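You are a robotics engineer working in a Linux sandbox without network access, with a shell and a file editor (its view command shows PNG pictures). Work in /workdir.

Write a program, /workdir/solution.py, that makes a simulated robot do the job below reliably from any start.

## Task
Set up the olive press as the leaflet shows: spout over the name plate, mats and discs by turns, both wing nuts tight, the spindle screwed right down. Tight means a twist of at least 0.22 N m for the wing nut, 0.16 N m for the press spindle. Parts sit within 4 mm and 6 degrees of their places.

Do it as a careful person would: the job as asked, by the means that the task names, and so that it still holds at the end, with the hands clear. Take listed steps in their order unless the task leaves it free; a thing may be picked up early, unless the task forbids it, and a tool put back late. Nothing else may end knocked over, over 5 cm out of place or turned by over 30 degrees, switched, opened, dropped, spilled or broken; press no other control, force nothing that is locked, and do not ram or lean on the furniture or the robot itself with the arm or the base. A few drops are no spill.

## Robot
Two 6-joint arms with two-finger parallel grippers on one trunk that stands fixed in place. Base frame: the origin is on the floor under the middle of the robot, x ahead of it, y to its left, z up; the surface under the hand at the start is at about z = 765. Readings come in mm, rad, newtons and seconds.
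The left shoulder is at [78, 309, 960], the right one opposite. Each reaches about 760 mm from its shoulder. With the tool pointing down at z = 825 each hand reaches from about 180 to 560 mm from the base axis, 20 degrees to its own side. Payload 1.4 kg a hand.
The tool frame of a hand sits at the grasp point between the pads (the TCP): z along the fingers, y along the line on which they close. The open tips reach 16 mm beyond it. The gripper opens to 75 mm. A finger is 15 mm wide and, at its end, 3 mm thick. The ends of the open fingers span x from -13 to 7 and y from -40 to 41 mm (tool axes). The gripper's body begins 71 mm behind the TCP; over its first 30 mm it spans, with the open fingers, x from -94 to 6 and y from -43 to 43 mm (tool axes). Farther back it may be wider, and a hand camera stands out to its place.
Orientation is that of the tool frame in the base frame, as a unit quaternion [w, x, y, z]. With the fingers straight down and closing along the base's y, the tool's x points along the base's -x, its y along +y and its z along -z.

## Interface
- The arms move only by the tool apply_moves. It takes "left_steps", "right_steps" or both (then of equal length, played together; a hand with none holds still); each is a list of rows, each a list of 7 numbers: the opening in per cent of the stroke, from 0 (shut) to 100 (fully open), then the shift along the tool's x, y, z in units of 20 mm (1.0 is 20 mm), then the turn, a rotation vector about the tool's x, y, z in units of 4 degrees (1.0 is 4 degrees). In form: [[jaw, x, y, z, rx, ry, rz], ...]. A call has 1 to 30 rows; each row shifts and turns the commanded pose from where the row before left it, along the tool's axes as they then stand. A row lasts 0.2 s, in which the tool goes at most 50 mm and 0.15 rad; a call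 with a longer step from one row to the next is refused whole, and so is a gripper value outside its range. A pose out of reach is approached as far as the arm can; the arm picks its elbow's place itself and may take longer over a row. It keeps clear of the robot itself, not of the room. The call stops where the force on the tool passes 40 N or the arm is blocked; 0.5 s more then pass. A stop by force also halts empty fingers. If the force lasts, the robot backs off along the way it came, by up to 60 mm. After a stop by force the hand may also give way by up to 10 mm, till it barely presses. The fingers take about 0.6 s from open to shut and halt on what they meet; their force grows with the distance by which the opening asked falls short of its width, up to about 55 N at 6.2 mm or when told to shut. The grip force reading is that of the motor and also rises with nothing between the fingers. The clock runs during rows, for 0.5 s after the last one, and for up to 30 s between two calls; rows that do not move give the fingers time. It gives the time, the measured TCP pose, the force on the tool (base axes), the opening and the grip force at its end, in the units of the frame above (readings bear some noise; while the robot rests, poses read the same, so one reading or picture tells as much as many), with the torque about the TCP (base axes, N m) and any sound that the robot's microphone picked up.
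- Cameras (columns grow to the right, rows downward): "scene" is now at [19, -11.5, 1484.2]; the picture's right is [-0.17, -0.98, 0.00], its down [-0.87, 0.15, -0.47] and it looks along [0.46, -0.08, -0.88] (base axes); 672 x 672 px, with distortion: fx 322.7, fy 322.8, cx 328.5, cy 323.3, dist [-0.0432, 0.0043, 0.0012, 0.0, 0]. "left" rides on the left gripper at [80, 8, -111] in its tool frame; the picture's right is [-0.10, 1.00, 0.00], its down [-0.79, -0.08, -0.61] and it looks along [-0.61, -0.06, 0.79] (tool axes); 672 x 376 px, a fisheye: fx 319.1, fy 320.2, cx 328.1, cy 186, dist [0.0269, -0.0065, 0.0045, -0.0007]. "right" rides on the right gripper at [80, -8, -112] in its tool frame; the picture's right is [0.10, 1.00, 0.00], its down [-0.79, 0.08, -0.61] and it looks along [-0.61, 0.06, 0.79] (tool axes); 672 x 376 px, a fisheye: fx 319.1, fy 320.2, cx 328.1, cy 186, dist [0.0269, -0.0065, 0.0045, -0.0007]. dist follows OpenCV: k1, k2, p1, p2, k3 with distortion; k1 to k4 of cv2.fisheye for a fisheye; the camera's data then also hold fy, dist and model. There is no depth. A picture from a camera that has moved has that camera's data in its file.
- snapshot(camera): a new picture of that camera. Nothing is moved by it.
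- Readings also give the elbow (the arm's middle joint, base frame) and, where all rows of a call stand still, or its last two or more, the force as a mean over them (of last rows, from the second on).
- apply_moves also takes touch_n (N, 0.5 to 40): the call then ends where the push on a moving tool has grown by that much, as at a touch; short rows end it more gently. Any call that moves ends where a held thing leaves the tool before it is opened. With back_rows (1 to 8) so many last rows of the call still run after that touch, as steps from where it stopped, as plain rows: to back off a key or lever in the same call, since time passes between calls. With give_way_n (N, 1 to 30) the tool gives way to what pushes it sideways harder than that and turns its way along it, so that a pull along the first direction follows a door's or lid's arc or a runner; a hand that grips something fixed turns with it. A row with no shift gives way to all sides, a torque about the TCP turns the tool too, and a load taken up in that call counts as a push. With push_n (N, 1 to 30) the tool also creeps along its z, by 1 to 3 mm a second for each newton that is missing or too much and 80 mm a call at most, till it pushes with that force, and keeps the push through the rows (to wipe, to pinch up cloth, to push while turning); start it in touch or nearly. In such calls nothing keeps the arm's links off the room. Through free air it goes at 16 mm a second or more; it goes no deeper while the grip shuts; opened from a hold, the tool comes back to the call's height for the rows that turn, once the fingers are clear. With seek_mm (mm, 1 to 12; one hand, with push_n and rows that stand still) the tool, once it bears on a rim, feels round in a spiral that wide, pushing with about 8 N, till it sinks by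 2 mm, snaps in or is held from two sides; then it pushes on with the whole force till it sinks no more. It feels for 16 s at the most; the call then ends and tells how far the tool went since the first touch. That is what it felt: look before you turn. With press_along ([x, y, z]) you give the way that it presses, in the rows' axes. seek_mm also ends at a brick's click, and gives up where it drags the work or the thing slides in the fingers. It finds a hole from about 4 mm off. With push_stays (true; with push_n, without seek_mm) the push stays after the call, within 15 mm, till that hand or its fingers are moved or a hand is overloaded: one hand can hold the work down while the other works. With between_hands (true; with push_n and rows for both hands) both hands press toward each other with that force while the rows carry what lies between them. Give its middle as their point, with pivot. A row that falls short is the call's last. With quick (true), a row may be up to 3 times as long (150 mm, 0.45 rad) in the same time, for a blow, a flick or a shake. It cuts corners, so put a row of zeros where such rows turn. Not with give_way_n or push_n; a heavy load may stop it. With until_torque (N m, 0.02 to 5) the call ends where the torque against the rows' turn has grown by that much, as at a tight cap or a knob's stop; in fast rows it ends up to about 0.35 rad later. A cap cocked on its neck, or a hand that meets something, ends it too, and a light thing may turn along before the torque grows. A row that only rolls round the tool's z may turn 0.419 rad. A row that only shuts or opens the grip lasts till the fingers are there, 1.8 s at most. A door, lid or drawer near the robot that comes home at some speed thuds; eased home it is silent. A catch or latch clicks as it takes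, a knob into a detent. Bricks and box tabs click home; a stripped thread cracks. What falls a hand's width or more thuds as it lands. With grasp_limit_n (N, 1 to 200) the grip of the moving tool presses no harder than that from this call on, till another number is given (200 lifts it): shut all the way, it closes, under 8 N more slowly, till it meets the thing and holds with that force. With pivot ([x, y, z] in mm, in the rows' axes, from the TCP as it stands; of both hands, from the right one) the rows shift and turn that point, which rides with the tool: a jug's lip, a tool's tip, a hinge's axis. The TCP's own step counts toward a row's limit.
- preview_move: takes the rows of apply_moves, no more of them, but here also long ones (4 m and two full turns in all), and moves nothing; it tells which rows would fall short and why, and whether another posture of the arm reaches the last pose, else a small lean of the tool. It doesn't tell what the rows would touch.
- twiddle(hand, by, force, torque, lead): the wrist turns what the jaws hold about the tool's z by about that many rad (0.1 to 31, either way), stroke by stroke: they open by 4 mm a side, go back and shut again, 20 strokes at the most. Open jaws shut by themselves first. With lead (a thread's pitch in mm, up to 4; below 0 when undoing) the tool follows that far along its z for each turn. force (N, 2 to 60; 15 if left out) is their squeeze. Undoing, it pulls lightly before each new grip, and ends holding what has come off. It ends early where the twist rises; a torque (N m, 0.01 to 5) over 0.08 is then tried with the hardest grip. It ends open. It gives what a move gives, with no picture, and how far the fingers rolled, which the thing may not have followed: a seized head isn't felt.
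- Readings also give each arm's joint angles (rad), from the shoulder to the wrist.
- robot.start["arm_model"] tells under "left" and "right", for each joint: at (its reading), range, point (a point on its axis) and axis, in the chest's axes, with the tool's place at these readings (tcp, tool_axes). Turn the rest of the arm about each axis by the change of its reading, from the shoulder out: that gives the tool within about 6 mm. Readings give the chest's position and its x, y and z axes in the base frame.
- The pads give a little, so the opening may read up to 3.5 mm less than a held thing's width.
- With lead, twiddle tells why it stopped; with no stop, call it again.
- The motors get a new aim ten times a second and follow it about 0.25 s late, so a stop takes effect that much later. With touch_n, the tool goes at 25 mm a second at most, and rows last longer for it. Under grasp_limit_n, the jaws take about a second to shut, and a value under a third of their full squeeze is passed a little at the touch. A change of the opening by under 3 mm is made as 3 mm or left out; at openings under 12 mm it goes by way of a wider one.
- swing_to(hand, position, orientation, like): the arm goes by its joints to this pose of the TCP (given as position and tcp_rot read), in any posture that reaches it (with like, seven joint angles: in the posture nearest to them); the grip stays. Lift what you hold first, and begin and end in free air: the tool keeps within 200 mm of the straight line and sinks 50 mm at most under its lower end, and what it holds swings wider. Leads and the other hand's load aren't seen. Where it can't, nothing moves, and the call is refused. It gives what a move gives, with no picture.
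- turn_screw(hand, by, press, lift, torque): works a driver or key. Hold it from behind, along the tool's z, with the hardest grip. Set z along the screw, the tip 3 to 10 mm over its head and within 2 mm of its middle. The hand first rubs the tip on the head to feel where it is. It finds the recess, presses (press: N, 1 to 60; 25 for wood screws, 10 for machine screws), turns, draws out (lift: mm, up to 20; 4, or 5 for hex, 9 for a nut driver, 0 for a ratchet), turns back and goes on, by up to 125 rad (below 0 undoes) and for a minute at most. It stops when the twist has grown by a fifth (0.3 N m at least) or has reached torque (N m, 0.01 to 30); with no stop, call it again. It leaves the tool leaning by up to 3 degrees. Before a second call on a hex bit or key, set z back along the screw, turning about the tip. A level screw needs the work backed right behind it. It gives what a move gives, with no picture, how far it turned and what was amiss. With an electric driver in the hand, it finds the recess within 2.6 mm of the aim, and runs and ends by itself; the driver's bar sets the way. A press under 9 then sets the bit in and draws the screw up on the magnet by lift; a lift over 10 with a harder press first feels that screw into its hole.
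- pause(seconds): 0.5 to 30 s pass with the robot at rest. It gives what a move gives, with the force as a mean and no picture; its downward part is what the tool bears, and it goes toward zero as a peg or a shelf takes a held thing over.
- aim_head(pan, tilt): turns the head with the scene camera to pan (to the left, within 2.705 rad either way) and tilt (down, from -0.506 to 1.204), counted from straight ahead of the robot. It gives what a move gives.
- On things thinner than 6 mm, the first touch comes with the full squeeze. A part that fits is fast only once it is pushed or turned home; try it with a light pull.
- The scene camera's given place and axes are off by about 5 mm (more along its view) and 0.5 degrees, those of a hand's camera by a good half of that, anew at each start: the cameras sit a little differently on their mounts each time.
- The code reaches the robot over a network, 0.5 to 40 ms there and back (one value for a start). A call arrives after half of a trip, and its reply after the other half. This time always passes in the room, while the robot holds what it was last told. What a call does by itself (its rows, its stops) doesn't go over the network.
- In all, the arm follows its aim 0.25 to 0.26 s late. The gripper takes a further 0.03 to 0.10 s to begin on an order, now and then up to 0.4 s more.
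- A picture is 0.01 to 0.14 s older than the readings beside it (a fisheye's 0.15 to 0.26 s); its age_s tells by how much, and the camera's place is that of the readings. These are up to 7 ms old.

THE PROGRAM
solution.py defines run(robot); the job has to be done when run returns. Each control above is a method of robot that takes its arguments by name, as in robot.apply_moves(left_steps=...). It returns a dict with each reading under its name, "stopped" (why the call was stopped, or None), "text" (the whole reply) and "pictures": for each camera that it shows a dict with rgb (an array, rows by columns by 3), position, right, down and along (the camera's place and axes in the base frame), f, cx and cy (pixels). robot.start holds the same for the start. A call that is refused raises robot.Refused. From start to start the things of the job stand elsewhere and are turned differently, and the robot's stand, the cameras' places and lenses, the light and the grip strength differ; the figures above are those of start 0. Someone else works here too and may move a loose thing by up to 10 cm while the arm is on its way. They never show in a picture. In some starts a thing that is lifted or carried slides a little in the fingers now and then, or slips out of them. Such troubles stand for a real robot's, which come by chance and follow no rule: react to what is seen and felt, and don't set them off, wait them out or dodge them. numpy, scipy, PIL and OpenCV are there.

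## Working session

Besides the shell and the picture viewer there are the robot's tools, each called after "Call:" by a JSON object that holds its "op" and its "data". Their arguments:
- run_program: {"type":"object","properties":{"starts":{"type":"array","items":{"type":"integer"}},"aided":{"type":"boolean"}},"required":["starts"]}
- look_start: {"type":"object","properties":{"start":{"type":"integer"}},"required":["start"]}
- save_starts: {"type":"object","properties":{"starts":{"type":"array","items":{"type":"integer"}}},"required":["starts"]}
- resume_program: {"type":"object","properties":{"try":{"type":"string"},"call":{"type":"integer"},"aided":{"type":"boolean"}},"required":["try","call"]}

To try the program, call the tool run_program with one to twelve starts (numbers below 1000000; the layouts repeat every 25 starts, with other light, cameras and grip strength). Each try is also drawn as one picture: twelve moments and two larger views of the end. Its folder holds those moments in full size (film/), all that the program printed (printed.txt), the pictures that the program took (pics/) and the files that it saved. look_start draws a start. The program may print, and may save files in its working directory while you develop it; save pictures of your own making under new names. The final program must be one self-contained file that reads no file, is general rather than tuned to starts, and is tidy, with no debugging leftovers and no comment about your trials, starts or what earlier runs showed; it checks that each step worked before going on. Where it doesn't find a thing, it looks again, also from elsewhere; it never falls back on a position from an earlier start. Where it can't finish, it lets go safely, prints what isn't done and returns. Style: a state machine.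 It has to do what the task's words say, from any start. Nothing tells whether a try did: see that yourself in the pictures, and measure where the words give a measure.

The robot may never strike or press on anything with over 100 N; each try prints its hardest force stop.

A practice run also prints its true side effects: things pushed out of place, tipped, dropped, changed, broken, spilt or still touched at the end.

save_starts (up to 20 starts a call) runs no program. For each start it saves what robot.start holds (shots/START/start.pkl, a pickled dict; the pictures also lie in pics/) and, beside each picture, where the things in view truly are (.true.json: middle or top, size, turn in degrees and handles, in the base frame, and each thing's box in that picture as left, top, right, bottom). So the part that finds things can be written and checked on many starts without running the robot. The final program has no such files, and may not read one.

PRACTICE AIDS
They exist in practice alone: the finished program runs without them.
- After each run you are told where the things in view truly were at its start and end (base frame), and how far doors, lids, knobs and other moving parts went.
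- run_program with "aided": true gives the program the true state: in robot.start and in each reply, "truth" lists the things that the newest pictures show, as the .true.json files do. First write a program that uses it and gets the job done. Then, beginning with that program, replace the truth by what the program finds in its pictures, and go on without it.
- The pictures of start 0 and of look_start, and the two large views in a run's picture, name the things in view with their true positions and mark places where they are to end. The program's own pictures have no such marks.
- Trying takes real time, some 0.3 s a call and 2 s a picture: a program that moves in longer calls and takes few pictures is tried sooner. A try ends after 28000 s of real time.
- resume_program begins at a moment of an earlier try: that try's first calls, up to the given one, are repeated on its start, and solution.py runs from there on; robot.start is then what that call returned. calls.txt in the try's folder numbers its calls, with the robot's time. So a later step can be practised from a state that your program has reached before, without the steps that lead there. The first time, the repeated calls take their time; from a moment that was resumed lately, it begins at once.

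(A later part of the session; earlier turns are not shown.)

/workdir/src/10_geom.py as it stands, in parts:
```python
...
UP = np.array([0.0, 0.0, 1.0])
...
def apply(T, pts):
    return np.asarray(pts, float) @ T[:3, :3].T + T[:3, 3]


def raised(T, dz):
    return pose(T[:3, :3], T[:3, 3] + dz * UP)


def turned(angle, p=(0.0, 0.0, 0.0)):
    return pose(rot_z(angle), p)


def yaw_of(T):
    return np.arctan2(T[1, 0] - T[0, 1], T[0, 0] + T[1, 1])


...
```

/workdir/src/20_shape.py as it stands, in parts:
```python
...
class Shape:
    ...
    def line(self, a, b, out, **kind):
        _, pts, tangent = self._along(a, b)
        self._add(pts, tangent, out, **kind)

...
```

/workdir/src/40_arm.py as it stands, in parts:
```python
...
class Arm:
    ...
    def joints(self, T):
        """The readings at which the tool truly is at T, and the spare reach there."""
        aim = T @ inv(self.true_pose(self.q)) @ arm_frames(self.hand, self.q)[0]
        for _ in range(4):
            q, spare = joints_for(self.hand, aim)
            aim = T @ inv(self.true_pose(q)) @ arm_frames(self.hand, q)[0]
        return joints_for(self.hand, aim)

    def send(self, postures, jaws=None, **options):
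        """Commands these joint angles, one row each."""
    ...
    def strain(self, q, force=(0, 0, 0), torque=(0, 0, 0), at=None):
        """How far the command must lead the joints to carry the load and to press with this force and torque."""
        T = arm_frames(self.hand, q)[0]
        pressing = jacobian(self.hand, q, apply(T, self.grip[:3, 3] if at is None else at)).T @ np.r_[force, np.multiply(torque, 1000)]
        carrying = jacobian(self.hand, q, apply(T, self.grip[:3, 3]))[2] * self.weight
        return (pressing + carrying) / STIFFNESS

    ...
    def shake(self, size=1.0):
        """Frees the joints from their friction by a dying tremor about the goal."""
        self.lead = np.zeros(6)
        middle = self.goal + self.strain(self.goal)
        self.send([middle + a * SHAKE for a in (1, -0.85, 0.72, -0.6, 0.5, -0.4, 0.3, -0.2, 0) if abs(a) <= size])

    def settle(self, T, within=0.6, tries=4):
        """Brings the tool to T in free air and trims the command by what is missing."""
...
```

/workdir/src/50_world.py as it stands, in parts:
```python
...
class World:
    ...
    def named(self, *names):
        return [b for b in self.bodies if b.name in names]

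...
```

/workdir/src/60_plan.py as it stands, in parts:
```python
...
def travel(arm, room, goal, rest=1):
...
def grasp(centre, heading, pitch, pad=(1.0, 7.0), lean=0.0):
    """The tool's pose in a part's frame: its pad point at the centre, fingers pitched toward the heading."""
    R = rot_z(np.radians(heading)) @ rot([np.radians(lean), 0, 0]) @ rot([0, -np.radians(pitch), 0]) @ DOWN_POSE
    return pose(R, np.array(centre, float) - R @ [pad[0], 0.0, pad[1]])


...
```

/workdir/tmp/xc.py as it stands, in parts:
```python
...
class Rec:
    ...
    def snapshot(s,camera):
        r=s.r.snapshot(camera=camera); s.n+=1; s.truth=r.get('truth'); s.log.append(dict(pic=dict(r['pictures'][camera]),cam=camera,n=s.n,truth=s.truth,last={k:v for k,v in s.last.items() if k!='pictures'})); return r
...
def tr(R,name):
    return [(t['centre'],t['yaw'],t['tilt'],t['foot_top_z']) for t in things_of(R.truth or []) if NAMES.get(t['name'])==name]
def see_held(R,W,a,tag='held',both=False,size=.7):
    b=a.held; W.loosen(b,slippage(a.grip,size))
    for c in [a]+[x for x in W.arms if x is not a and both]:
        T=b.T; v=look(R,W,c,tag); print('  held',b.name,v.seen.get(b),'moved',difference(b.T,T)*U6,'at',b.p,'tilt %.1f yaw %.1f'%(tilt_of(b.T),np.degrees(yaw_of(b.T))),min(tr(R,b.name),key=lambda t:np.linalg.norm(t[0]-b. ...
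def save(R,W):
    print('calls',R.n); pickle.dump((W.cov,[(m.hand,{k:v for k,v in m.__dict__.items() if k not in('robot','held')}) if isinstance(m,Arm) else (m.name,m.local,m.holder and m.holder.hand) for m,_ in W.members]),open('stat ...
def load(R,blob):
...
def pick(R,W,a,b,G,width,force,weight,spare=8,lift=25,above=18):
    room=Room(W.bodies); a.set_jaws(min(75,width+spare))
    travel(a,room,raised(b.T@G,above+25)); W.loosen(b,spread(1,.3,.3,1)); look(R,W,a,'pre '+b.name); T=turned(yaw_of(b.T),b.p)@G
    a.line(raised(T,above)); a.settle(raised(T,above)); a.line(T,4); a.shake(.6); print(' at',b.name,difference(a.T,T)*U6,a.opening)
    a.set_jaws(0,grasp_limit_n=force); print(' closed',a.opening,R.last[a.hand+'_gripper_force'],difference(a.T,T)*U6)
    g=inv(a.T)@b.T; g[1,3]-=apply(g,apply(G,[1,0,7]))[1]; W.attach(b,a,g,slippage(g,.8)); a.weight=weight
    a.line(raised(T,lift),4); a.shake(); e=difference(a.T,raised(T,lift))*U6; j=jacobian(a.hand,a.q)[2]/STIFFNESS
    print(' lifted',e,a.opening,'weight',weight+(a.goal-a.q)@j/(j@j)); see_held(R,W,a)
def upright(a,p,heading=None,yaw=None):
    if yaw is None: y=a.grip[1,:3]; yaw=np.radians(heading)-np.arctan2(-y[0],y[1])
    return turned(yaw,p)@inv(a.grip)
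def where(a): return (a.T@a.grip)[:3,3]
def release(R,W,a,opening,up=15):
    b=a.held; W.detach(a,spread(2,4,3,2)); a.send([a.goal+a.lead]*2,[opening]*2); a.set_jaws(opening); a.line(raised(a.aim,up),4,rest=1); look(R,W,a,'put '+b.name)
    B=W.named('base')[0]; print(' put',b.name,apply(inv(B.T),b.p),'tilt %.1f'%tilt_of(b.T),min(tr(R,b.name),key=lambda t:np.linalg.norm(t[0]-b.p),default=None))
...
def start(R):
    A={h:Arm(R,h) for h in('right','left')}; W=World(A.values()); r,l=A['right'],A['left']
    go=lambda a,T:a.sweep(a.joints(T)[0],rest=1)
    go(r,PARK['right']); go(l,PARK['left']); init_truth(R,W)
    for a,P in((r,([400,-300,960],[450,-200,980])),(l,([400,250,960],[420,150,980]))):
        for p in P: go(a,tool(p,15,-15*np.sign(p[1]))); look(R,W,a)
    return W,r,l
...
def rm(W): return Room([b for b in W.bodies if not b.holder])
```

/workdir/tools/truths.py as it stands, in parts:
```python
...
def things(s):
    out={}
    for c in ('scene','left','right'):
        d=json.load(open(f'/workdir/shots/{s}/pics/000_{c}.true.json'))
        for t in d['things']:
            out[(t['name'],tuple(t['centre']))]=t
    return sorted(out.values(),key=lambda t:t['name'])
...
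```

```bash
cd /workdir && cat tmp/xc.py tmp/x12.py tmp/x13.py tmp/x14.py tmp/x15.py tools/xb.sh tools/lk.py tools/dev.py tools/mont.py tools/truths.py
```

```text
import pickle, time, contextlib, traceback
np.set_printoptions(precision=2,suppress=True,linewidth=190)
U6=np.array([1,1,1,57.3,57.3,57.3])
NAMES={'press part tray':'tray','olive press base':'base','oil pan':'pan','centre pin':'pin','steel disc':'disc','filled olive mat':'mat','pressing block':'block','cross beam':'beam','wing nut':'nut','press spindle':'spindle'}
def tool(p,tilt=0,az=0,roll=0):
    return pose(rot_z(np.radians(az))@rot([0,-np.radians(tilt),0])@rot_z(np.radians(roll))@DOWN_POSE,p)
def truth_pose(t):
    k=NAMES[t['name']]; yaw=np.radians(t['yaw']+(90 if k in('base','pan','beam') else 0)); T=pose(rot_z(yaw),[*t['centre'][:2],t['foot_top_z'][0]])
    return T@pose(p=(15,0,0)) if k=='pan' else T
class Rec:
    def __init__(s,r): s.r=r; s.start=r.start; s.Refused=r.Refused; s.log=[]; s.last=r.start; s.n=0; s.truth=r.start.get('truth')
    def apply_moves(s,**k):
        s.last=s.r.apply_moves(**k); s.n+=1
        if s.last['stopped']: print('STOP',s.n,s.last['stopped'])
        for l in s.last['text'].split('\n'):
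            if 'sound' in l or 'heard' in l: print('SOUND',s.n,l)
        return s.last
    def snapshot(s,camera):
        r=s.r.snapshot(camera=camera); s.n+=1; s.truth=r.get('truth'); s.log.append(dict(pic=dict(r['pictures'][camera]),cam=camera,n=s.n,truth=s.truth,last={k:v for k,v in s.last.items() if k!='pictures'})); return r
    def __getattr__(s,k): return getattr(s.r,k)
def things_of(tr): return tr['things'] if isinstance(tr,dict) and 'things' in tr else tr
def init_truth(R,W):
    R.snapshot('scene')
    for t in things_of(R.truth):
        k=NAMES.get(t['name'])
        if k and t['tilt']<8:
            T=truth_pose(t); W.add(Body(k,SHAPES[k],T),spread(.4,.05,.02,.4) if k in('tray','base') else spread(1,.5,.3+t['tilt'],1))
            if k in('pin','spindle') and T[2,3]<780: n='cup' if k=='pin' else 'holder'; W.add(Body(n,SHAPES[n],T),spread(1,.3,.1,1))
def look(R,W,a,tag=''):
    T0=a.T; v=W.look(a); R.log[-1].update(tag=tag,T=v.T,tool=a.T,free=np.packbits(v.free),bodies=[(b.name,b.T) for b in W.bodies])
    print('[%d]'%(len(R.log)-1),end=''); R.log[-1]['seen']=[(b.name,*s) for b,s in v.seen.items()]; v.seen={b:(round(float(s[0]),2),int(s[1])) for b,s in v.seen.items()}; return v
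def run(robot):
    R=Rec(robot)
    with open('log.txt','w',buffering=1) as f, contextlib.redirect_stdout(f):
        try: main(R)
        except Exception: traceback.print_exc(file=f)
    pickle.dump(R.log,open('log.pkl','wb'))
def tr(R,name):
    return [(t['centre'],t['yaw'],t['tilt'],t['foot_top_z']) for t in things_of(R.truth or []) if NAMES.get(t['name'])==name]
def see_held(R,W,a,tag='held',both=False,size=.7):
    b=a.held; W.loosen(b,slippage(a.grip,size))
    for c in [a]+[x for x in W.arms if x is not a and both]:
        T=b.T; v=look(R,W,c,tag); print('  held',b.name,v.seen.get(b),'moved',difference(b.T,T)*U6,'at',b.p,'tilt %.1f yaw %.1f'%(tilt_of(b.T),np.degrees(yaw_of(b.T))),min(tr(R,b.name),key=lambda t:np.linalg.norm(t[0]-b.p),default=None))
def save(R,W):
    print('calls',R.n); pickle.dump((W.cov,[(m.hand,{k:v for k,v in m.__dict__.items() if k not in('robot','held')}) if isinstance(m,Arm) else (m.name,m.local,m.holder and m.holder.hand) for m,_ in W.members]),open('state%d.pkl'%R.n,'wb'))
def load(R,blob):
    import base64
    cov,M=pickle.loads(base64.b64decode(blob)); A={}
    for h,d in M[:2]: a=A[h]=Arm.__new__(Arm); a.__dict__.update(d,robot=R,held=None)
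    W=World(A.values())
    for n,T,h in M[2:]:
        b=Body(n,SHAPES[n],T); W.add(b,np.eye(6))
        if h: b.holder=A[h]; A[h].held=b
    W.cov=cov; return W,A['right'],A['left']
def pick(R,W,a,b,G,width,force,weight,spare=8,lift=25,above=18):
    room=Room(W.bodies); a.set_jaws(min(75,width+spare))
    travel(a,room,raised(b.T@G,above+25)); W.loosen(b,spread(1,.3,.3,1)); look(R,W,a,'pre '+b.name); T=turned(yaw_of(b.T),b.p)@G
    a.line(raised(T,above)); a.settle(raised(T,above)); a.line(T,4); a.shake(.6); print(' at',b.name,difference(a.T,T)*U6,a.opening)
    a.set_jaws(0,grasp_limit_n=force); print(' closed',a.opening,R.last[a.hand+'_gripper_force'],difference(a.T,T)*U6)
    g=inv(a.T)@b.T; g[1,3]-=apply(g,apply(G,[1,0,7]))[1]; W.attach(b,a,g,slippage(g,.8)); a.weight=weight
    a.line(raised(T,lift),4); a.shake(); e=difference(a.T,raised(T,lift))*U6; j=jacobian(a.hand,a.q)[2]/STIFFNESS
    print(' lifted',e,a.opening,'weight',weight+(a.goal-a.q)@j/(j@j)); see_held(R,W,a)
def upright(a,p,heading=None,yaw=None):
    if yaw is None: y=a.grip[1,:3]; yaw=np.radians(heading)-np.arctan2(-y[0],y[1])
    return turned(yaw,p)@inv(a.grip)
def where(a): return (a.T@a.grip)[:3,3]
def release(R,W,a,opening,up=15):
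    b=a.held; W.detach(a,spread(2,4,3,2)); a.send([a.goal+a.lead]*2,[opening]*2); a.set_jaws(opening); a.line(raised(a.aim,up),4,rest=1); look(R,W,a,'put '+b.name)
    B=W.named('base')[0]; print(' put',b.name,apply(inv(B.T),b.p),'tilt %.1f'%tilt_of(b.T),min(tr(R,b.name),key=lambda t:np.linalg.norm(t[0]-b.p),default=None))
def place(R,W,a,spot,entry,final,hover=10,**k):
    travel(a,rm(W),upright(a,spot()+(entry+hover+4)*UP,**k)); a.settle(upright(a,spot()+(entry+hover)*UP,**k),tries=2); see_held(R,W,a,"hover",True); a.settle(upright(a,spot()+(entry+hover*.6)*UP,**k))
    for z in (entry+1,entry-3,entry-7,final+2,final-3):
        if z<final-3: continue
        a.line(upright(a,spot()+z*UP,**k),3); print('  z',z,where(a)-spot(),end=''); a.shake(.6); print(where(a)-spot(),a.force)
def start(R):
    A={h:Arm(R,h) for h in('right','left')}; W=World(A.values()); r,l=A['right'],A['left']
    go=lambda a,T:a.sweep(a.joints(T)[0],rest=1)
    go(r,PARK['right']); go(l,PARK['left']); init_truth(R,W)
    for a,P in((r,([400,-300,960],[450,-200,980])),(l,([400,250,960],[420,150,980]))):
        for p in P: go(a,tool(p,15,-15*np.sign(p[1]))); look(R,W,a)
    return W,r,l
PARK={'right':tool([250,-480,990]),'left':tool([270,450,990])}
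def helper(R,W,a,p):
    s=1 if a.hand=='left' else -1; a.set_jaws(75); room=Room([b for b in W.bodies if not b.holder]); T=vantage(a,room,p,[around(p,s*az,el,d) for d in(260,300) for az in(115,130) for el in(18,28)]); travel(a,room,T); look(R,W,a,'helper'); print('helper',T[:3,3],np.degrees(a.q))
def rm(W): return Room([b for b in W.bodies if not b.holder])
def main(R):
    W,r,l=start(R); travel(r,Room(W.bodies),PARK['right']); B=W.named('base')[0]
    pan=W.named('pan')[0]; pick(R,W,l,pan,grasp((0,0,15),-10,35,(1,7)),60,40,2,spare=7,above=20)
    place(R,W,l,lambda:B.p,38,33,yaw=yaw_of(B.T)); release(R,W,l,66,25)
    G=lambda b,z,az,t,pad=(1,7):grasp((0,0,z),az-np.degrees(yaw_of(b.T)),t,pad)
    pin=W.named('pin')[0]; pick(R,W,l,pin,G(pin,52,-20,35,(-2,5)),12,30,.6,spare=16,above=35)
    place(R,W,l,lambda:pan.p,14,3,heading=-12); release(R,W,l,30,35)
    M=sorted(W.named('mat'),key=lambda b:-b.p[1]); D=W.named('disc'); z=14
    for b in (M[1],D[0],M[0],D[1],M[2],W.named('block')[0]):
        a=l if b.p[1]>0 else r; s=1 if a is r else -1; H=HEIGHT[b.name]
        if b is M[2]: travel(l,Room(W.bodies),PARK['left'])
        pick(R,W,a,b,G(b,{'mat':9.5,'disc':4,'block':15}[b.name],s*15,35),60 if H<20 else 56,25,{'mat':.3,'disc':1,'block':.5}[b.name],spare=13,above=20)
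        top=lambda:apply(pin.T,[0,0,72]); e=top()[2]-pan.p[2]
        place(R,W,a,lambda:top()-e*UP,e,z+(8 if b.name=='disc' else 2),heading=s*10); release(R,W,a,68,20); z+=H; print('pin',pin.p,tilt_of(pin.T),tr(R,'pin'))
    print('calls',R.n); pickle.dump((W.cov,[(m.hand,{k:v for k,v in m.__dict__.items() if k!='robot'}) if isinstance(m,Arm) else (m.name,m.T) for m,_ in W.members]),open('state.pkl','wb'))
def main(R):
    W,r,l=start(R); B=W.named('base')[0]; helper(R,W,l,B.p+150*UP)
    beam=W.named('beam')[0]; pick(R,W,r,beam,grasp((0,0,14),90,0,(0,5)),32,40,1,spare=14,above=20) if 0 else None
    best=[]
    for hd in(90,-90):
      for y in(0,-20,-35,20,35):
        for t in(0,10,20,30,40):
          G=grasp((0,y,14),hd,t,(0,5))
          for flip in(0,np.pi):
            best.append((min(ease_of(*r.joints(T@G)) for T in(beam.T,raised(B.T,176)@turned(flip))),hd,y,t,flip))
    best.sort(reverse=True); print(best[:8]); _,hd,y,t,flip=next(b for b in best if abs(b[2])<=20 and b[3]<=30)
    pick(R,W,r,beam,grasp((0,y,14),hd,t,(0,5)),32,40,1,spare=14,above=20)
    place(R,W,r,lambda:B.p,162,132,yaw=yaw_of(B.T)+flip); release(R,W,r,50,25); save(R,W)
    nut=W.named('nut')[0]; hd=0 if abs(yaw_of(nut.T))<np.pi/2 else 180
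    pick(R,W,r,nut,grasp((0,0,12.5),hd,25),21,25,.3,spare=16,above=22)
    spot=lambda:apply(B.T,[0,-75,0]); k=dict(heading=60)
    travel(r,rm(W),upright(r,spot()+176*UP,**k)); r.settle(upright(r,spot()+170*UP,**k)); see_held(R,W,r,'hover',True); r.settle(upright(r,spot()+167*UP,**k)); save(R,W)
    for z in(163,161,159,157): r.line(upright(r,spot()+z*UP,**k),3); r.shake(.6); print(z,where(r)-spot(),r.force)
    look(R,W,l,'on post'); print(tr(R,'nut')); z=where(r)[2]-spot()[2]
    for hd in range(50,-40,-10):
        T=upright(r,spot()+z*UP,heading=hd); q=r.joints(T)[0]; r.goal=q; r.send([q+r.strain(q,(0,0,-3))]); print(hd,where(r)-spot(),difference(r.T,T)[3:]*57.3,r.force,r.torque)
    look(R,W,l,'on post'); print(tr(R,'nut')); release(R,W,r,50,25); print(R.last['text'])
def main(R):
    W,r,l=load(R,BLOB); B=W.named('base')[0]; nut=r.held
    spot=lambda:apply(B.T,[0,-75,0]); k=dict(heading=60)
    def t():
        R.snapshot('right'); return min(tr(R,'nut'),key=lambda t:-t[0][2],default=None)
    for z in(163,161,159,157,155):
        r.line(upright(r,spot()+z*UP,**k),3); print(z,where(r)-spot(),r.opening,t()); r.shake(.6); print(z,where(r)-spot(),r.opening,t())
    z=where(r)[2]-spot()[2]
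    def stroke(G,y0,y1,z,step=10,each=3):
        ys=np.arange(y0-step,y1-.1,-step)
        for i in range(0,len(ys),each):
            Q=[r.joints(turned(np.radians(y),spot()+z*UP)@G)[0] for y in ys[i:i+each]]; r.goal=Q[-1]; r.send([q+r.strain(q,(0,0,-2),at=[1,0,7]) for q in Q]); e=difference(r.T,r.aim)*U6
            print('  ',ys[i:i+each][-1],e,r.opening,r.force,r.torque)
            if e[5]>1.5: return True
    G=inv(r.grip); stroke(G,60,-30,z); y=t(); print(y); release(R,W,r,56,18)
    for n in range(40):
        z=y[0][2]-11-765; yaw=y[1]; k=int(np.floor((105-yaw)/90)); hub=k%2==0
        G=grasp((0,0,12.5 if hub else 17.5),90*k,30); T=turned(np.radians(yaw),spot()+z*UP)@G; hd=yaw+90*k
        r.line(raised(r.aim,T[2,3]-r.aim[2,3]+6)); A=r.aim; y0=np.arctan2(-A[0,1],A[1,1]); C=pose(p=spot())
        r.follow([r.joints(C@turned(a)@inv(C)@A)[0] for a in np.linspace(0,np.radians(hd)-y0,14)]); r.line(T); r.shake(.6)
        r.set_jaws(0,grasp_limit_n=15); print(n,'hub' if hub else 'tips',r.opening); done=stroke(G,yaw,yaw-(hd+30),z-.2)
        r.set_jaws(56); y=t(); print('  ->',y)
        if done: break
    save(R,W)
def main(R):
    W,r,l=load(R,BLOB); B=W.named('base')[0]
    spot=lambda:apply(B.T,[0,-75,0]); name='nut'
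    def t():
        R.snapshot('right'); return min(tr(R,name),key=lambda t:-t[0][2],default=None)
    def swing(hd,T):
        A=r.aim; y0=np.arctan2(-A[0,1],A[1,1]); C=pose(p=spot())
        r.follow([r.joints(C@turned(a)@inv(C)@A)[0] for a in np.linspace(0,np.radians(hd)-y0,14)]); r.line(T); r.settle(T)
    r.line(raised(r.aim,6)); G=grasp((0,0,12.5),-22.5,30); P=lambda y:turned(np.radians(y),spot()+152*UP)@G
    swing(42,raised(P(65),4)); r.line(P(65)); r.set_jaws(0,grasp_limit_n=200)
    for y in np.arange(65,15,-3):
        q=r.goal=r.joints(P(y))[0]; r.send([q]); print(y,difference(r.T,r.aim)*U6,r.opening,r.torque[2],'%.2f'%(np.linalg.solve(jacobian('right',r.q).T,STIFFNESS*(q-r.q))[5]/1000),t()[1])
        if r.torque[2]>1.6: break
    r.goal=r.q.copy(); r.send([r.goal]); r.set_jaws(56); print(t(),tr(R,'base')); r.line(raised(r.aim,22)); nut=W.named('nut')[-1]; nut.T=turned(np.radians(t()[1]),spot()+152*UP)
    sp=W.named('spindle')[0]; name='spindle'; y0=np.degrees(yaw_of(sp.T)); print(y0)
    best=[]
    for hd in(0,180):
        for p in(20,25,30,35,40): G=grasp((0,0,54),hd,p); best.append((min(ease_of(*r.joints(T@G)) for T in(sp.T,raised(sp.T,45),turned(np.radians(hd+70),B.p+160*UP),turned(np.radians(hd-10),B.p+150*UP))).round(),hd,p))
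    print(best); _,hd,p=max(best); G=grasp((0,0,54),hd,p)
    pick(R,W,r,sp,G,25,30,1.2,spare=16,above=20,lift=30); spot=lambda:B.p; k=dict(heading=65)
    travel(r,rm(W),upright(r,spot()+164*UP,**k)); r.settle(upright(r,spot()+160*UP,**k)); see_held(R,W,r,'hover',True); r.settle(upright(r,spot()+157*UP,**k)); save(R,W)
    for z in(153,150,147,144):
        r.line(upright(r,spot()+z*UP,**k),3); r.shake(.6); print(z,where(r)-spot(),r.opening,t())
    z=where(r)[2]-765
    for hd in range(55,-26,-10):
        q=r.goal=r.joints(upright(r,spot()+z*UP,heading=hd))[0]; r.send([q+r.strain(q,(0,0,-2),at=[1,0,7])]); print(hd,where(r)-spot(),r.torque[2],t())
    release(R,W,r,50,20); save(R,W)
#!/bin/bash
# xb.sh experiment.py [state.pkl]
cd /workdir; cat src/[0-6]*.py tmp/xc.py $1 > solution.py
if [ -n "$2" ]; then echo "BLOB='$(base64 -w0 $2)'" >> solution.py; fi
# lk.py RUN i,i,i cols scale [radius [body]] : logged looks with overlay
exec(open('/workdir/tools/dev.py').read())
L=pickle.load(open(sorted(glob.glob('/workdir/runs/*%s*/log.pkl'%sys.argv[1]))[0],'rb')); ims=[]
for i in map(int,sys.argv[2].split(',')):
    d=L[i]; v=View(d['pic']); B=[]
    if 'T' in d:
        v.T=d['T']; v.free=np.unpackbits(d['free']).reshape(v.free.shape); B=[Body(n,SHAPES[n],T) for n,T in d['bodies']]
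    crop=None
    if len(sys.argv)>5:
        p=apply(d['tool'],[0,0,15]) if 'tool' in d else np.array([480,-60,800.])
        if len(sys.argv)>6: p=min((b.p for b in B if b.name==sys.argv[6]),key=lambda q:np.linalg.norm(q-p))+10*UP
        crop=(v.project(p),float(sys.argv[5]))
    ims.append(draw(v,B if not os.environ.get('RAW') else [],scale=float(sys.argv[4]),crop=crop,label='%d %s'%(i,d.get('tag',''))))
sheet(ims,int(sys.argv[3]))
import glob,pickle,sys,os,time
from PIL import Image
for f in sorted(glob.glob('/workdir/src/*.py')): exec(compile(open(f).read(),f,'exec'))
np.set_printoptions(precision=2,suppress=True,linewidth=170)
def draw(view,bodies,others=(),scale=2,crop=None,label='',col=(0,255,255)):
    im=cv2.resize(view.rgb.astype(np.uint8),None,fx=scale,fy=scale,interpolation=cv2.INTER_CUBIC)
    if bodies:
        o=Outline(view,bodies,others)
        for uv in o.uv:
            p=np.round((uv+.5)*scale-.5).astype(int); cv2.circle(im,tuple(map(int,p)),1 if scale>=3 else 0,col,-1)
            if scale<3: cv2.circle(im,(int(p[0])+1,int(p[1])),0,col,-1)
    if crop is not None:
        c,r=crop; c=(np.array(c)*scale).astype(int); r=int(r*scale)
        im=cv2.getRectSubPix(im,(2*r,2*r),(float(c[0]),float(c[1])))
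    if view.fisheye: im=im[::-1,::-1].copy()
    cv2.putText(im,label,(3,14),0,.5,(255,255,0),1)
    return im
def sheet(ims,cols=2,out='/workdir/tmp/m.png'):
    h=max(i.shape[0] for i in ims);w=max(i.shape[1] for i in ims)
    W=np.zeros((h*((len(ims)+cols-1)//cols),w*min(cols,len(ims)),3),np.uint8)
    for i,im in enumerate(ims): W[(i//cols)*h:(i//cols)*h+im.shape[0],(i%cols)*w:(i%cols)*w+im.shape[1]]=im
    Image.fromarray(W).save(out)
if os.path.exists('/workdir/tmp/m.png'): os.remove('/workdir/tmp/m.png')
def plot(series,w=400,h=220,label='',ylim=None):
    im=np.full((h,w,3),255,np.uint8); X=np.concatenate([s[0] for s in series]); Y=np.concatenate([s[1] for s in series]); x0,x1=X.min(),X.max(); y0,y1=ylim or (Y.min(),Y.max())
    f=lambda x,y:np.c_[(np.array(x)-x0)/(x1-x0+1e-9)*(w-10)+5,h-5-(np.array(y)-y0)/(y1-y0+1e-9)*(h-25)].astype(np.int32)
    cv2.polylines(im,[f([x0,x1],[0,0])],False,(200,200,200))
    for s,c in zip(series,[(200,0,0),(0,140,0),(0,0,220),(0,0,0),(200,0,200),(0,170,170)]*9): cv2.polylines(im,[f(*s)],False,c,1,cv2.LINE_AA)
    cv2.putText(im,'%s x %.3g..%.3g y %.4g..%.4g'%(label,x0,x1,y0,y1),(3,12),0,.4,(0,0,0)); return im
import sys,glob
from PIL import Image, ImageDraw
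def mont(files,out,cols=2,scale=1.0,crop=None,rot=True):
    ims=[]
    for f in files:
        im=Image.open(f).convert('RGB') if isinstance(f,str) else Image.fromarray(f)
        if crop: im=im.crop(crop)
        if rot and not (isinstance(f,str) and 'scene' in f): im=im.rotate(180)
        im=im.resize((int(im.width*scale),int(im.height*scale)),Image.LANCZOS)
        if isinstance(f,str): ImageDraw.Draw(im).text((3,3),f.split('/')[-1][:-4],fill=(255,255,0))
        ims.append(im)
    w=max(i.width for i in ims);h=max(i.height for i in ims)
    W=Image.new('RGB',(w*min(cols,len(ims)),h*((len(ims)+cols-1)//cols)))
    for i,im in enumerate(ims): W.paste(im,((i%cols)*w,(i//cols)*h))
    W.save(out)
if __name__=='__main__':
    import os
    if os.path.exists('/workdir/tmp/m.png'): os.remove('/workdir/tmp/m.png')
    run=glob.glob(f'/workdir/runs/{int(sys.argv[1]):03d}_*')[0]
    files=[glob.glob(f'{run}/pics/{int(n):03d}_*.png')[0] for n in sys.argv[2].split(',')]
    mont(files,'/workdir/tmp/m.png',int(sys.argv[3]),float(sys.argv[4]),tuple(map(int,sys.argv[5].split(','))) if len(sys.argv)>5 else None)
import json,pickle,sys
def things(s):
    out={}
    for c in ('scene','left','right'):
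        d=json.load(open(f'/workdir/shots/{s}/pics/000_{c}.true.json'))
        for t in d['things']:
            out[(t['name'],tuple(t['centre']))]=t
    return sorted(out.values(),key=lambda t:t['name'])
if __name__=='__main__':
    for s in map(int,sys.argv[1:]):
        st=pickle.load(open(f'/workdir/shots/{s}/start.pkl','rb'))
        print('---',s,st['left_position'],st['right_position'],st['head pan, tilt'],st['chest position'],st['chest axes'][0])
        for t in things(s): print('  ',t['name'],[int(x) for x in t['centre']],[int(x) for x in t['size']],t['yaw'],t['tilt'],t['foot_top_z'], {k:v for k,v in t.items() if k not in('name','centre','size','yaw','tilt','foot_top_z','box')} or '')
```

View /workdir/start0/pics/000_scene.png

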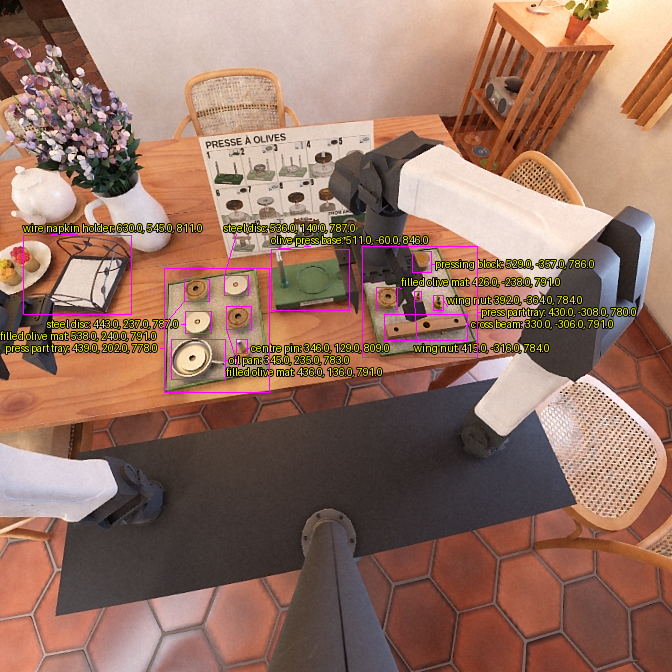

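```bash
cd /workdir && cat > tmp/lay.py <<'E'
import sys; sys.path.insert(0,'tools')
from truths import things
import pickle
for s in range(25):
    T=things(s); st=pickle.load(open(f'shots/{s}/start.pkl','rb'))
    f=lambda t:'(%d,%d,z%d y%d t%d)'%(t['centre'][0],t['centre'][1],t['foot_top_z'][0],t['yaw'],t['tilt'])
    print(s,' '.join(k+''.join(f(t) for t in T if t['name']==n) for k,n in(('B','olive press base'),('bm','cross beam'),('bl','pressing block'),('n','wing nut'),('sp','press spindle'),('pan','oil pan'))))
E
python3 tmp/lay.py; ls runs/015_start10 runs/015_start10/film; tail -20 runs/015_start10/log.txt; grep -n "" runs/015_start10/calls.txt | tail -12
```

```text
0 B(511,-60,z765 y-90 t0) bm(330,-306,z781 y-91 t0) bl(529,-357,z773 y-91 t0) n(415,-316,z773 y-21 t0)(392,-364,z773 y168 t0) sp(571,-277,z767 y-128 t92) pan(345,235,z773 y-18 t0)
1 B(511,-60,z765 y-90 t0) bm(330,-306,z781 y-91 t0) bl(640,-352,z765 y-125 t0) n(465,-325,z773 y-70 t0)(383,-398,z773 y-127 t0) sp(531,-250,z773 y-81 t0) pan(333,232,z773 y-20 t0)
2 B(511,-60,z765 y-90 t0) bm(313,-327,z781 y77 t0) bl(616,-320,z765 y-175 t0) n(389,-307,z773 y91 t0)(485,-406,z773 y167 t0) sp(531,-250,z773 y-81 t0) pan(344,237,z773 y-19 t0)
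3 B(511,-60,z765 y-90 t0) bm(251,-340,z765 y-92 t90) bl(529,-357,z773 y-91 t0) n(392,-327,z773 y99 t0)(406,-395,z773 y-112 t0) sp(531,-250,z773 y-81 t0) pan(349,230,z773 y-21 t0)
4 B(511,-60,z765 y-90 t0) bm(330,-306,z781 y-91 t0) bl(529,-357,z773 y-91 t0) n(445,-375,z773 y144 t0)(395,-408,z772 y77 t6) sp(564,-261,z773 y-5 t90) pan(347,224,z773 y-20 t0)
5 B(545,-6,z765 y-90 t0) bm(375,-367,z774 y92 t2) bl(579,-307,z773 y-91 t0) n(465,-266,z773 y-21 t0)(485,-343,z773 y92 t0) sp(581,-200,z773 y-81 t0) pan(381,277,z773 y-20 t0)
6 B(511,-60,z765 y-90 t0) bm(330,-306,z781 y-91 t0) bl(632,-361,z765 y-59 t0) n(443,-323,z773 y30 t0)(422,-412,z773 y166 t0) sp(577,-231,z767 y-59 t92) pan(332,228,z773 y-20 t0)
7 B(511,-60,z765 y-90 t0) bm(350,-352,z778 y92 t5) bl(529,-357,z773 y-91 t0) n(424,-294,z773 y4 t0)(464,-409,z772 y-90 t2) sp(531,-250,z773 y-81 t0) pan(338,224,z773 y-16 t0)
8 B(511,-60,z765 y-90 t0) bm(328,-279,z781 y103 t0) bl(529,-357,z773 y-91 t0) n(415,-316,z773 y-21 t0)(467,-372,z773 y108 t0) sp(531,-250,z773 y-81 t0) pan(350,234,z773 y-20 t0)
9 B(508,-62,z765 y-91 t0) bm(286,-375,z778 y89 t0) bl(638,-355,z765 y172 t0) n(412,-327,z773 y35 t0)(415,-397,z773 y-134 t0) sp(531,-250,z773 y-81 t0) pan(338,225,z773 y-20 t0)
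10 B(511,-60,z765 y-90 t0) bm(340,-330,z781 y-81 t0) bl(529,-357,z773 y-91 t0) n(415,-316,z773 y-21 t0)(419,-397,z773 y-126 t0) sp(531,-250,z773 y-81 t0) pan(336,235,z773 y-24 t0)
11 B(511,-60,z765 y-90 t0) bm(291,-375,z778 y99 t0) bl(636,-358,z765 y-30 t0) n(392,-331,z773 y173 t0)(381,-446,z765 y-4 t0) sp(531,-250,z773 y-81 t0) pan(329,234,z773 y-22 t0)
12 B(511,-60,z765 y-90 t0) bm(262,-371,z765 y-88 t30) bl(529,-357,z773 y-91 t0) n(478,-301,z773 y-170 t0)(378,-360,z773 y169 t0) sp(531,-250,z773 y-81 t0) pan(336,237,z773 y-18 t0)
13 B(511,-60,z765 y-90 t0) bm(290,-352,z778 y93 t0) bl(546,-322,z773 y-163 t0) n(437,-316,z773 y144 t0)(369,-331,z773 y143 t0) sp(557,-225,z773 y25 t0) pan(335,239,z773 y-19 t0)
14 B(511,-60,z765 y-90 t0) bm(330,-306,z781 y-91 t0) bl(628,-360,z765 y161 t0) n(391,-316,z773 y151 t0)(406,-408,z772 y-86 t5) sp(570,-215,z773 y-54 t91) pan(339,231,z773 y-18 t0)
15 B(511,-60,z765 y-90 t0) bm(350,-291,z781 y98 t0) bl(529,-357,z773 y-91 t0) n(415,-316,z773 y-21 t0)(429,-402,z773 y-41 t0) sp(556,-254,z773 y45 t0) pan(341,227,z773 y-19 t0)
16 B(552,-14,z765 y-89 t0) bm(340,-275,z775 y75 t6) bl(579,-307,z773 y-91 t0) n(492,-263,z773 y58 t0)(478,-326,z773 y9 t0) sp(581,-200,z773 y-81 t0) pan(358,249,z773 y-98 t0)
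17 B(511,-60,z765 y-90 t0) bm(330,-306,z781 y-91 t0) bl(626,-346,z765 y173 t0) n(399,-311,z773 y95 t0)(450,-358,z773 y7 t0) sp(556,-231,z773 y-167 t90) pan(338,232,z773 y-22 t0)
18 B(511,-60,z765 y-90 t0) bm(307,-378,z776 y100 t2) bl(607,-342,z765 y-148 t0) n(383,-319,z773 y-75 t0)(383,-405,z773 y115 t0) sp(548,-224,z773 y127 t0) pan(339,225,z773 y-18 t0)
19 B(511,-60,z765 y-90 t0) bm(321,-240,z776 y-101 t2) bl(613,-363,z765 y120 t0) n(459,-328,z773 y-162 t0)(383,-385,z773 y89 t0) sp(531,-250,z773 y-81 t0) pan(322,231,z773 y-88 t0)
20 B(511,-60,z765 y-90 t0) bm(293,-290,z773 y-93 t12) bl(529,-357,z773 y-91 t0) n(494,-264,z773 y-126 t0)(466,-382,z773 y-55 t0) sp(567,-201,z773 y-55 t92) pan(344,241,z773 y-23 t0)
21 B(511,-60,z765 y-90 t0) bm(297,-358,z774 y64 t6) bl(535,-347,z773 y68 t0) n(413,-302,z773 y29 t0)(446,-386,z773 y43 t0) sp(570,-219,z769 y-64 t92) pan(326,273,z773 y-158 t0)
22 B(511,-60,z765 y-90 t0) bm(330,-306,z781 y-91 t0) bl(544,-335,z773 y2 t0) n(407,-340,z773 y-49 t0)(467,-372,z773 y1 t0) sp(575,-219,z773 y-80 t92) pan(349,230,z773 y-21 t0)
23 B(511,-60,z765 y-90 t0) bm(348,-403,z775 y-83 t2) bl(632,-329,z765 y118 t0) n(477,-324,z773 y104 t0)(414,-407,z773 y-80 t1) sp(531,-250,z773 y-81 t0) pan(338,238,z773 y-17 t0)
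24 B(511,-60,z765 y-90 t0) bm(299,-332,z776 y-76 t6) bl(529,-357,z773 y-91 t0) n(419,-343,z773 y-168 t0)(440,-411,z773 y-24 t0) sp(532,-225,z773 y-28 t0) pan(333,230,z773 y-19 t0)
runs/015_start10:
calls.txt
film
film.png
log.pkl
log.txt
pics
printed.txt
solution.py

runs/015_start10/film:
00_136s.png
01_161s.png
02_180s.png
03_212s.png
04_237s.png
05_278s.png
06_310s.png
07_365s.png
08_405s.png
09_474s.png
10_528s.png
11_600s.png
[17]STOP 54 stopped in row 6 (right hand): the force on the tool passed its limit at 41 N (the readings are from after the stop); the commanded pose is now the measured one
Traceback (most recent call last):
  File "solution.py", line 1126, in run
    try: main(R)
         ~~~~^^^
  File "solution.py", line 1196, in main
    pick(R,W,r,sp,G,25,30,1.2,spare=16,above=20,lift=30); spot=lambda:B.p; k=dict(heading=65)
    ~~~~^^^^^^^^^^^^^^^^^^^^^^^^^^^^^^^^^^^^^^^^^^^^^^^^
  File "solution.py", line 1149, in pick
    a.line(raised(T,above)); a.settle(raised(T,above)); a.line(T,4); a.shake(.6); print(' at',b.name,difference(a.T,T)*U6,a.opening)
                                                        ~~~~~~^^^^^
  File "solution.py", line 812, in line
    self.follow([self.joints(nudged(start, x * k / n))[0] for k in range(1, n + 1)], rest)
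    ~~~~~~~~~~~^^^^^^^^^^^^^^^^^^^^^^^^^^^^^^^^^^^^^^^^^^^^^^^^^^^^^^^^^^^^^^^^^^^^^^^^^^^
  File "solution.py", line 796, in follow
    self.send(commands + commands[-1:] * rest, **options)
    ~~~~~~~~~^^^^^^^^^^^^^^^^^^^^^^^^^^^^^^^^^^^^^^^^^^^^
  File "solution.py", line 780, in send
    raise Interrupted(reply["stopped"])
<run_path>.Interrupted: stopped in row 6 (right hand): the force on the tool passed its limit at 41 N (the readings are from after the stop); the commanded pose is now the measured one
394:394 579.8 s apply_moves
395:395 579.9 s snapshot
396:396 580.9 s apply_moves
397:397 586.0 s apply_moves
398:398 587.3 s apply_moves
399:399 587.4 s snapshot
400:400 588.6 s apply_moves
401:401 590.9 s apply_moves
402:402 593.3 s apply_moves
403:403 595.6 s apply_moves
404:404 598.0 s apply_moves
405:405 599.5 s apply_moves
```

```bash
cd /workdir && python3 -c "
from PIL import Image
im=Image.open('runs/015_start10/film.png'); print(im.size)
im=Image.open('runs/015_start10/film/11_600s.png'); print(im.size)
"; sed -n 1,30p runs/015_start10/log.txt | cut -c1-200
```

```text
(1280, 1000)
(640, 400)
65 [ 1.04 -1.92  0.32 -0.08 -0.15 -0.03] 18.3 -0.03 -0.09 65.0
62 [ 0.57 -0.93 -0.25 -0.12 -0.25  1.89] 18.3 0.35 -0.56 65.0
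59 [ 0.87 -1.4   0.19  0.16 -0.47  2.84] 18.5 0.4 -0.64 65.0
56 [ 0.9  -1.15  0.39 -0.14 -0.43  3.15] 18.8 0.64 -0.82 64.0
53 [ 0.66 -0.67  0.42 -0.18 -0.24  3.4 ] 19.0 0.67 -0.96 64.0
50 [ 0.47 -1.5  -0.1  -0.5  -0.47  4.08] 19.3 0.56 -0.87 64.0
47 [ 0.14 -1.33  0.59 -0.86 -0.5   4.86] 19.5 0.76 -1.02 63.0
44 [-0.02 -1.04  0.48 -0.89 -0.49  5.64] 19.5 0.99 -1.15 61.0
41 [-0.35 -1.52  0.05 -1.05 -0.31  5.91] 19.5 0.98 -1.21 59.0
38 [-0.36 -1.12  0.34 -1.18 -0.31  6.61] 19.6 1.11 -1.33 56.0
35 [-0.15 -1.96  0.35 -1.23 -0.28  7.12] 19.6 1.31 -1.46 54.0
32 [ 0.05 -2.46  0.47 -1.34 -0.2   7.66] 19.7 1.41 -1.61 52.0
29 [-0.16 -0.78  0.57 -1.38 -0.05  8.35] 19.7 1.57 -1.72 50.0
26 [-1.15 -0.86  0.95 -1.62  0.23  8.99] 19.9 1.46 -1.85 48.0
23 [-2.16 -2.56  0.91 -2.08  0.75  8.77] 20.0 1.72 -1.81 46.0
([508.0, -135.0, 928.0], 45.0, 0, [917.0, 939.0]) [([510.0, -60.0, 846.0], -91.0, 0, [765.0, 927.0])]
-81.26805006248821
[(np.float64(-25.0), 0, 20), (np.float64(-11.0), 0, 25), (np.float64(5.0), 0, 30), (np.float64(6.0), 0, 35), (np.float64(4.0), 0, 40), (np.float64(-25.0), 180, 20), (np.float64(-11.0), 180, 25), (np.f
[17]STOP 54 stopped in row 6 (right hand): the force on the tool passed its limit at 41 N (the readings are from after the stop); the commanded pose is now the measured one
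Traceback (most recent call last):
  File "solution.py", line 1126, in run
    try: main(R)
         ~~~~^^^
  File "solution.py", line 1196, in main
    pick(R,W,r,sp,G,25,30,1.2,spare=16,above=20,lift=30); spot=lambda:B.p; k=dict(heading=65)
    ~~~~^^^^^^^^^^^^^^^^^^^^^^^^^^^^^^^^^^^^^^^^^^^^^^^^
  File "solution.py", line 1149, in pick
    a.line(raised(T,above)); a.settle(raised(T,above)); a.line(T,4); a.shake(.6); print(' at',b.name,difference(a.T,T)*U6,a.opening)
                                                        ~~~~~~^^^^^
  File "solution.py", line 812, in line
```

View /workdir/runs/015_start10/film.png

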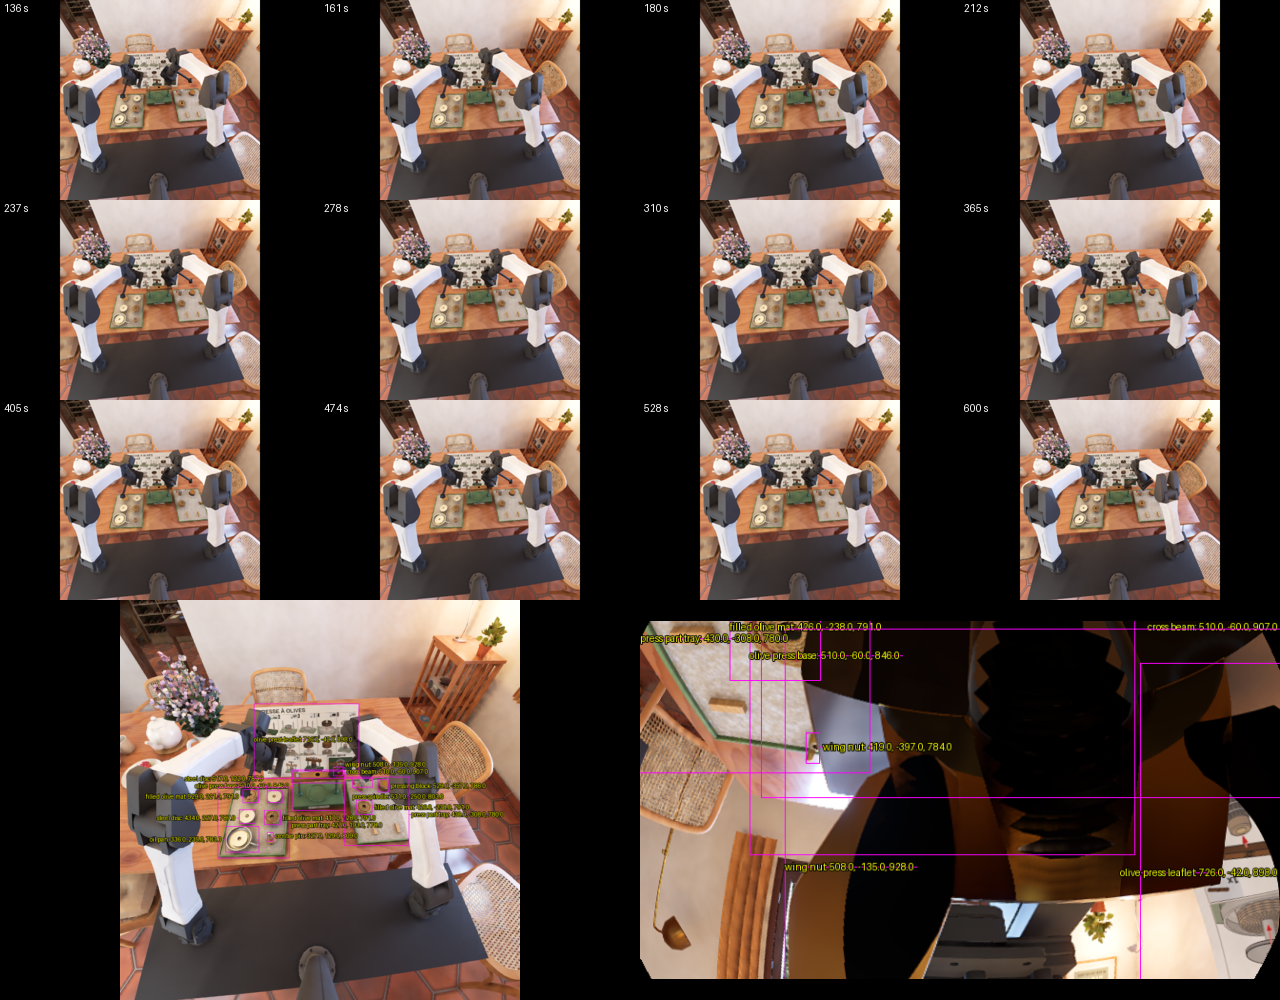

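```bash
cd /workdir && ls runs/014_start10/*.pkl && cat > tmp/x16.py <<'E'
def main(R):
    W,r,l=load(R,BLOB); B=W.named('base')[0]
    spot=lambda:apply(B.T,[0,-75,0]); name='nut'
    def t():
        R.snapshot('right'); return min(tr(R,name),key=lambda t:-t[0][2],default=None)
    r.line(raised(r.aim,26)); r.settle(r.aim); nut=W.named('nut')[-1]; nut.T=turned(np.radians(t()[1]),spot()+152*UP)
    sp=W.named('spindle')[0]; name='spindle'; y0=np.degrees(yaw_of(sp.T)); print(y0)
    G=grasp((0,0,53),180,38)
    pick(R,W,r,sp,G,25,30,1.2,spare=16,above=20,lift=30); spot=lambda:B.p; k=dict(heading=70)
    travel(r,rm(W),upright(r,spot()+164*UP,**k)); r.settle(upright(r,spot()+160*UP,**k)); see_held(R,W,r,'hover',True); r.settle(upright(r,spot()+157*UP,**k)); save(R,W)
    for z in(153,150,147,144,141):
        r.line(upright(r,spot()+z*UP,**k),3); r.shake(.6); print(z,where(r)-spot(),r.opening,t())
    z=where(r)[2]-765
    for hd in range(60,-21,-10):
        q=r.goal=r.joints(upright(r,spot()+z*UP,heading=hd))[0]; r.send([q+r.strain(q,(0,0,-2),at=[1,0,7])]); print(hd,where(r)-spot(),r.torque[2],t())
    release(R,W,r,50,20); save(R,W)
E
tools/xb.sh tmp/x16.py runs/014_start10/state274.pkl
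```

```text
runs/014_start10/log.pkl
runs/014_start10/state274.pkl
```

Call:
{"op": "resume_program", "data": {"try": "014_start10", "call": 351, "aided": true}}

```text
start 10: the program ran to its end; ended at 635 s after 68 calls; force stops 0; side effects: none; picture: runs/016_start10/film.png
truly, at the start (base frame, mm): olive press base middle [511.0, -60.0, 846.0], turned -90.0 degrees; oil pan middle [336.0, 235.0, 783.0], turned -24.0 degrees; centre pin middle [327.0, 129.0, 809.0], turned -94.0 degrees; steel disc middle [517.0, 122.0, 787.0], turned -94.0 degrees; filled olive mat middle [417.0, 128.0, 791.0], turned -94.0 degrees; steel disc middle [434.0, 227.0, 787.0], turned -94.0 degrees; filled olive mat middle [529.0, 221.0, 791.0], turned -94.0 degrees; filled olive mat middle [426.0, -238.0, 791.0], turned -91.0 degrees; cross beam middle [340.0, -330.0, 791.0], turned -81.0 degrees; pressing block middle [529.0, -357.0, 786.0], turned -91.0 degrees; wing nut middle [415.0, -316.0, 784.0], turned -21.0 degrees; wing nut middle [419.0, -397.0, 784.0], turned -126.0 degrees; press spindle middle [531.0, -250.0, 803.0], turned -81.0 degrees; press part tray middle [430.0, -308.0, 780.0], turned -91.0 degrees; press part tray middle [427.0, 193.0, 778.0], turned -94.0 degrees; wire napkin holder middle [630.0, 545.0, 811.0], turned 166.0 degrees
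truly, at the end (base frame, mm): olive press base middle [511.0, -60.0, 846.0], turned -90.0 degrees; oil pan middle [336.0, 235.0, 783.0], turned -24.0 degrees; centre pin middle [327.0, 129.0, 809.0], turned -94.0 degrees; steel disc middle [517.0, 122.0, 787.0], turned -94.0 degrees; filled olive mat middle [417.0, 128.0, 791.0], turned -94.0 degrees; steel disc middle [434.0, 227.0, 787.0], turned -94.0 degrees; filled olive mat middle [529.0, 221.0, 791.0], turned -94.0 degrees; filled olive mat middle [426.0, -238.0, 791.0], turned -91.0 degrees; cross beam middle [511.0, -60.0, 907.0], turned 90.0 degrees; pressing block middle [529.0, -357.0, 786.0], turned -91.0 degrees; wing nut middle [511.0, -135.0, 928.0], turned 65.0 degrees; wing nut middle [419.0, -397.0, 784.0], turned -126.0 degrees; press spindle middle [511.0, -60.0, 941.0], turned 154.0 degrees; press part tray middle [427.0, 193.0, 778.0], turned -94.0 degrees; olive press leaflet middle [726.0, -42.0, 898.0], turned -93.0 degrees; press part tray middle [430.0, -308.0, 780.0], turned -91.0 degrees
```

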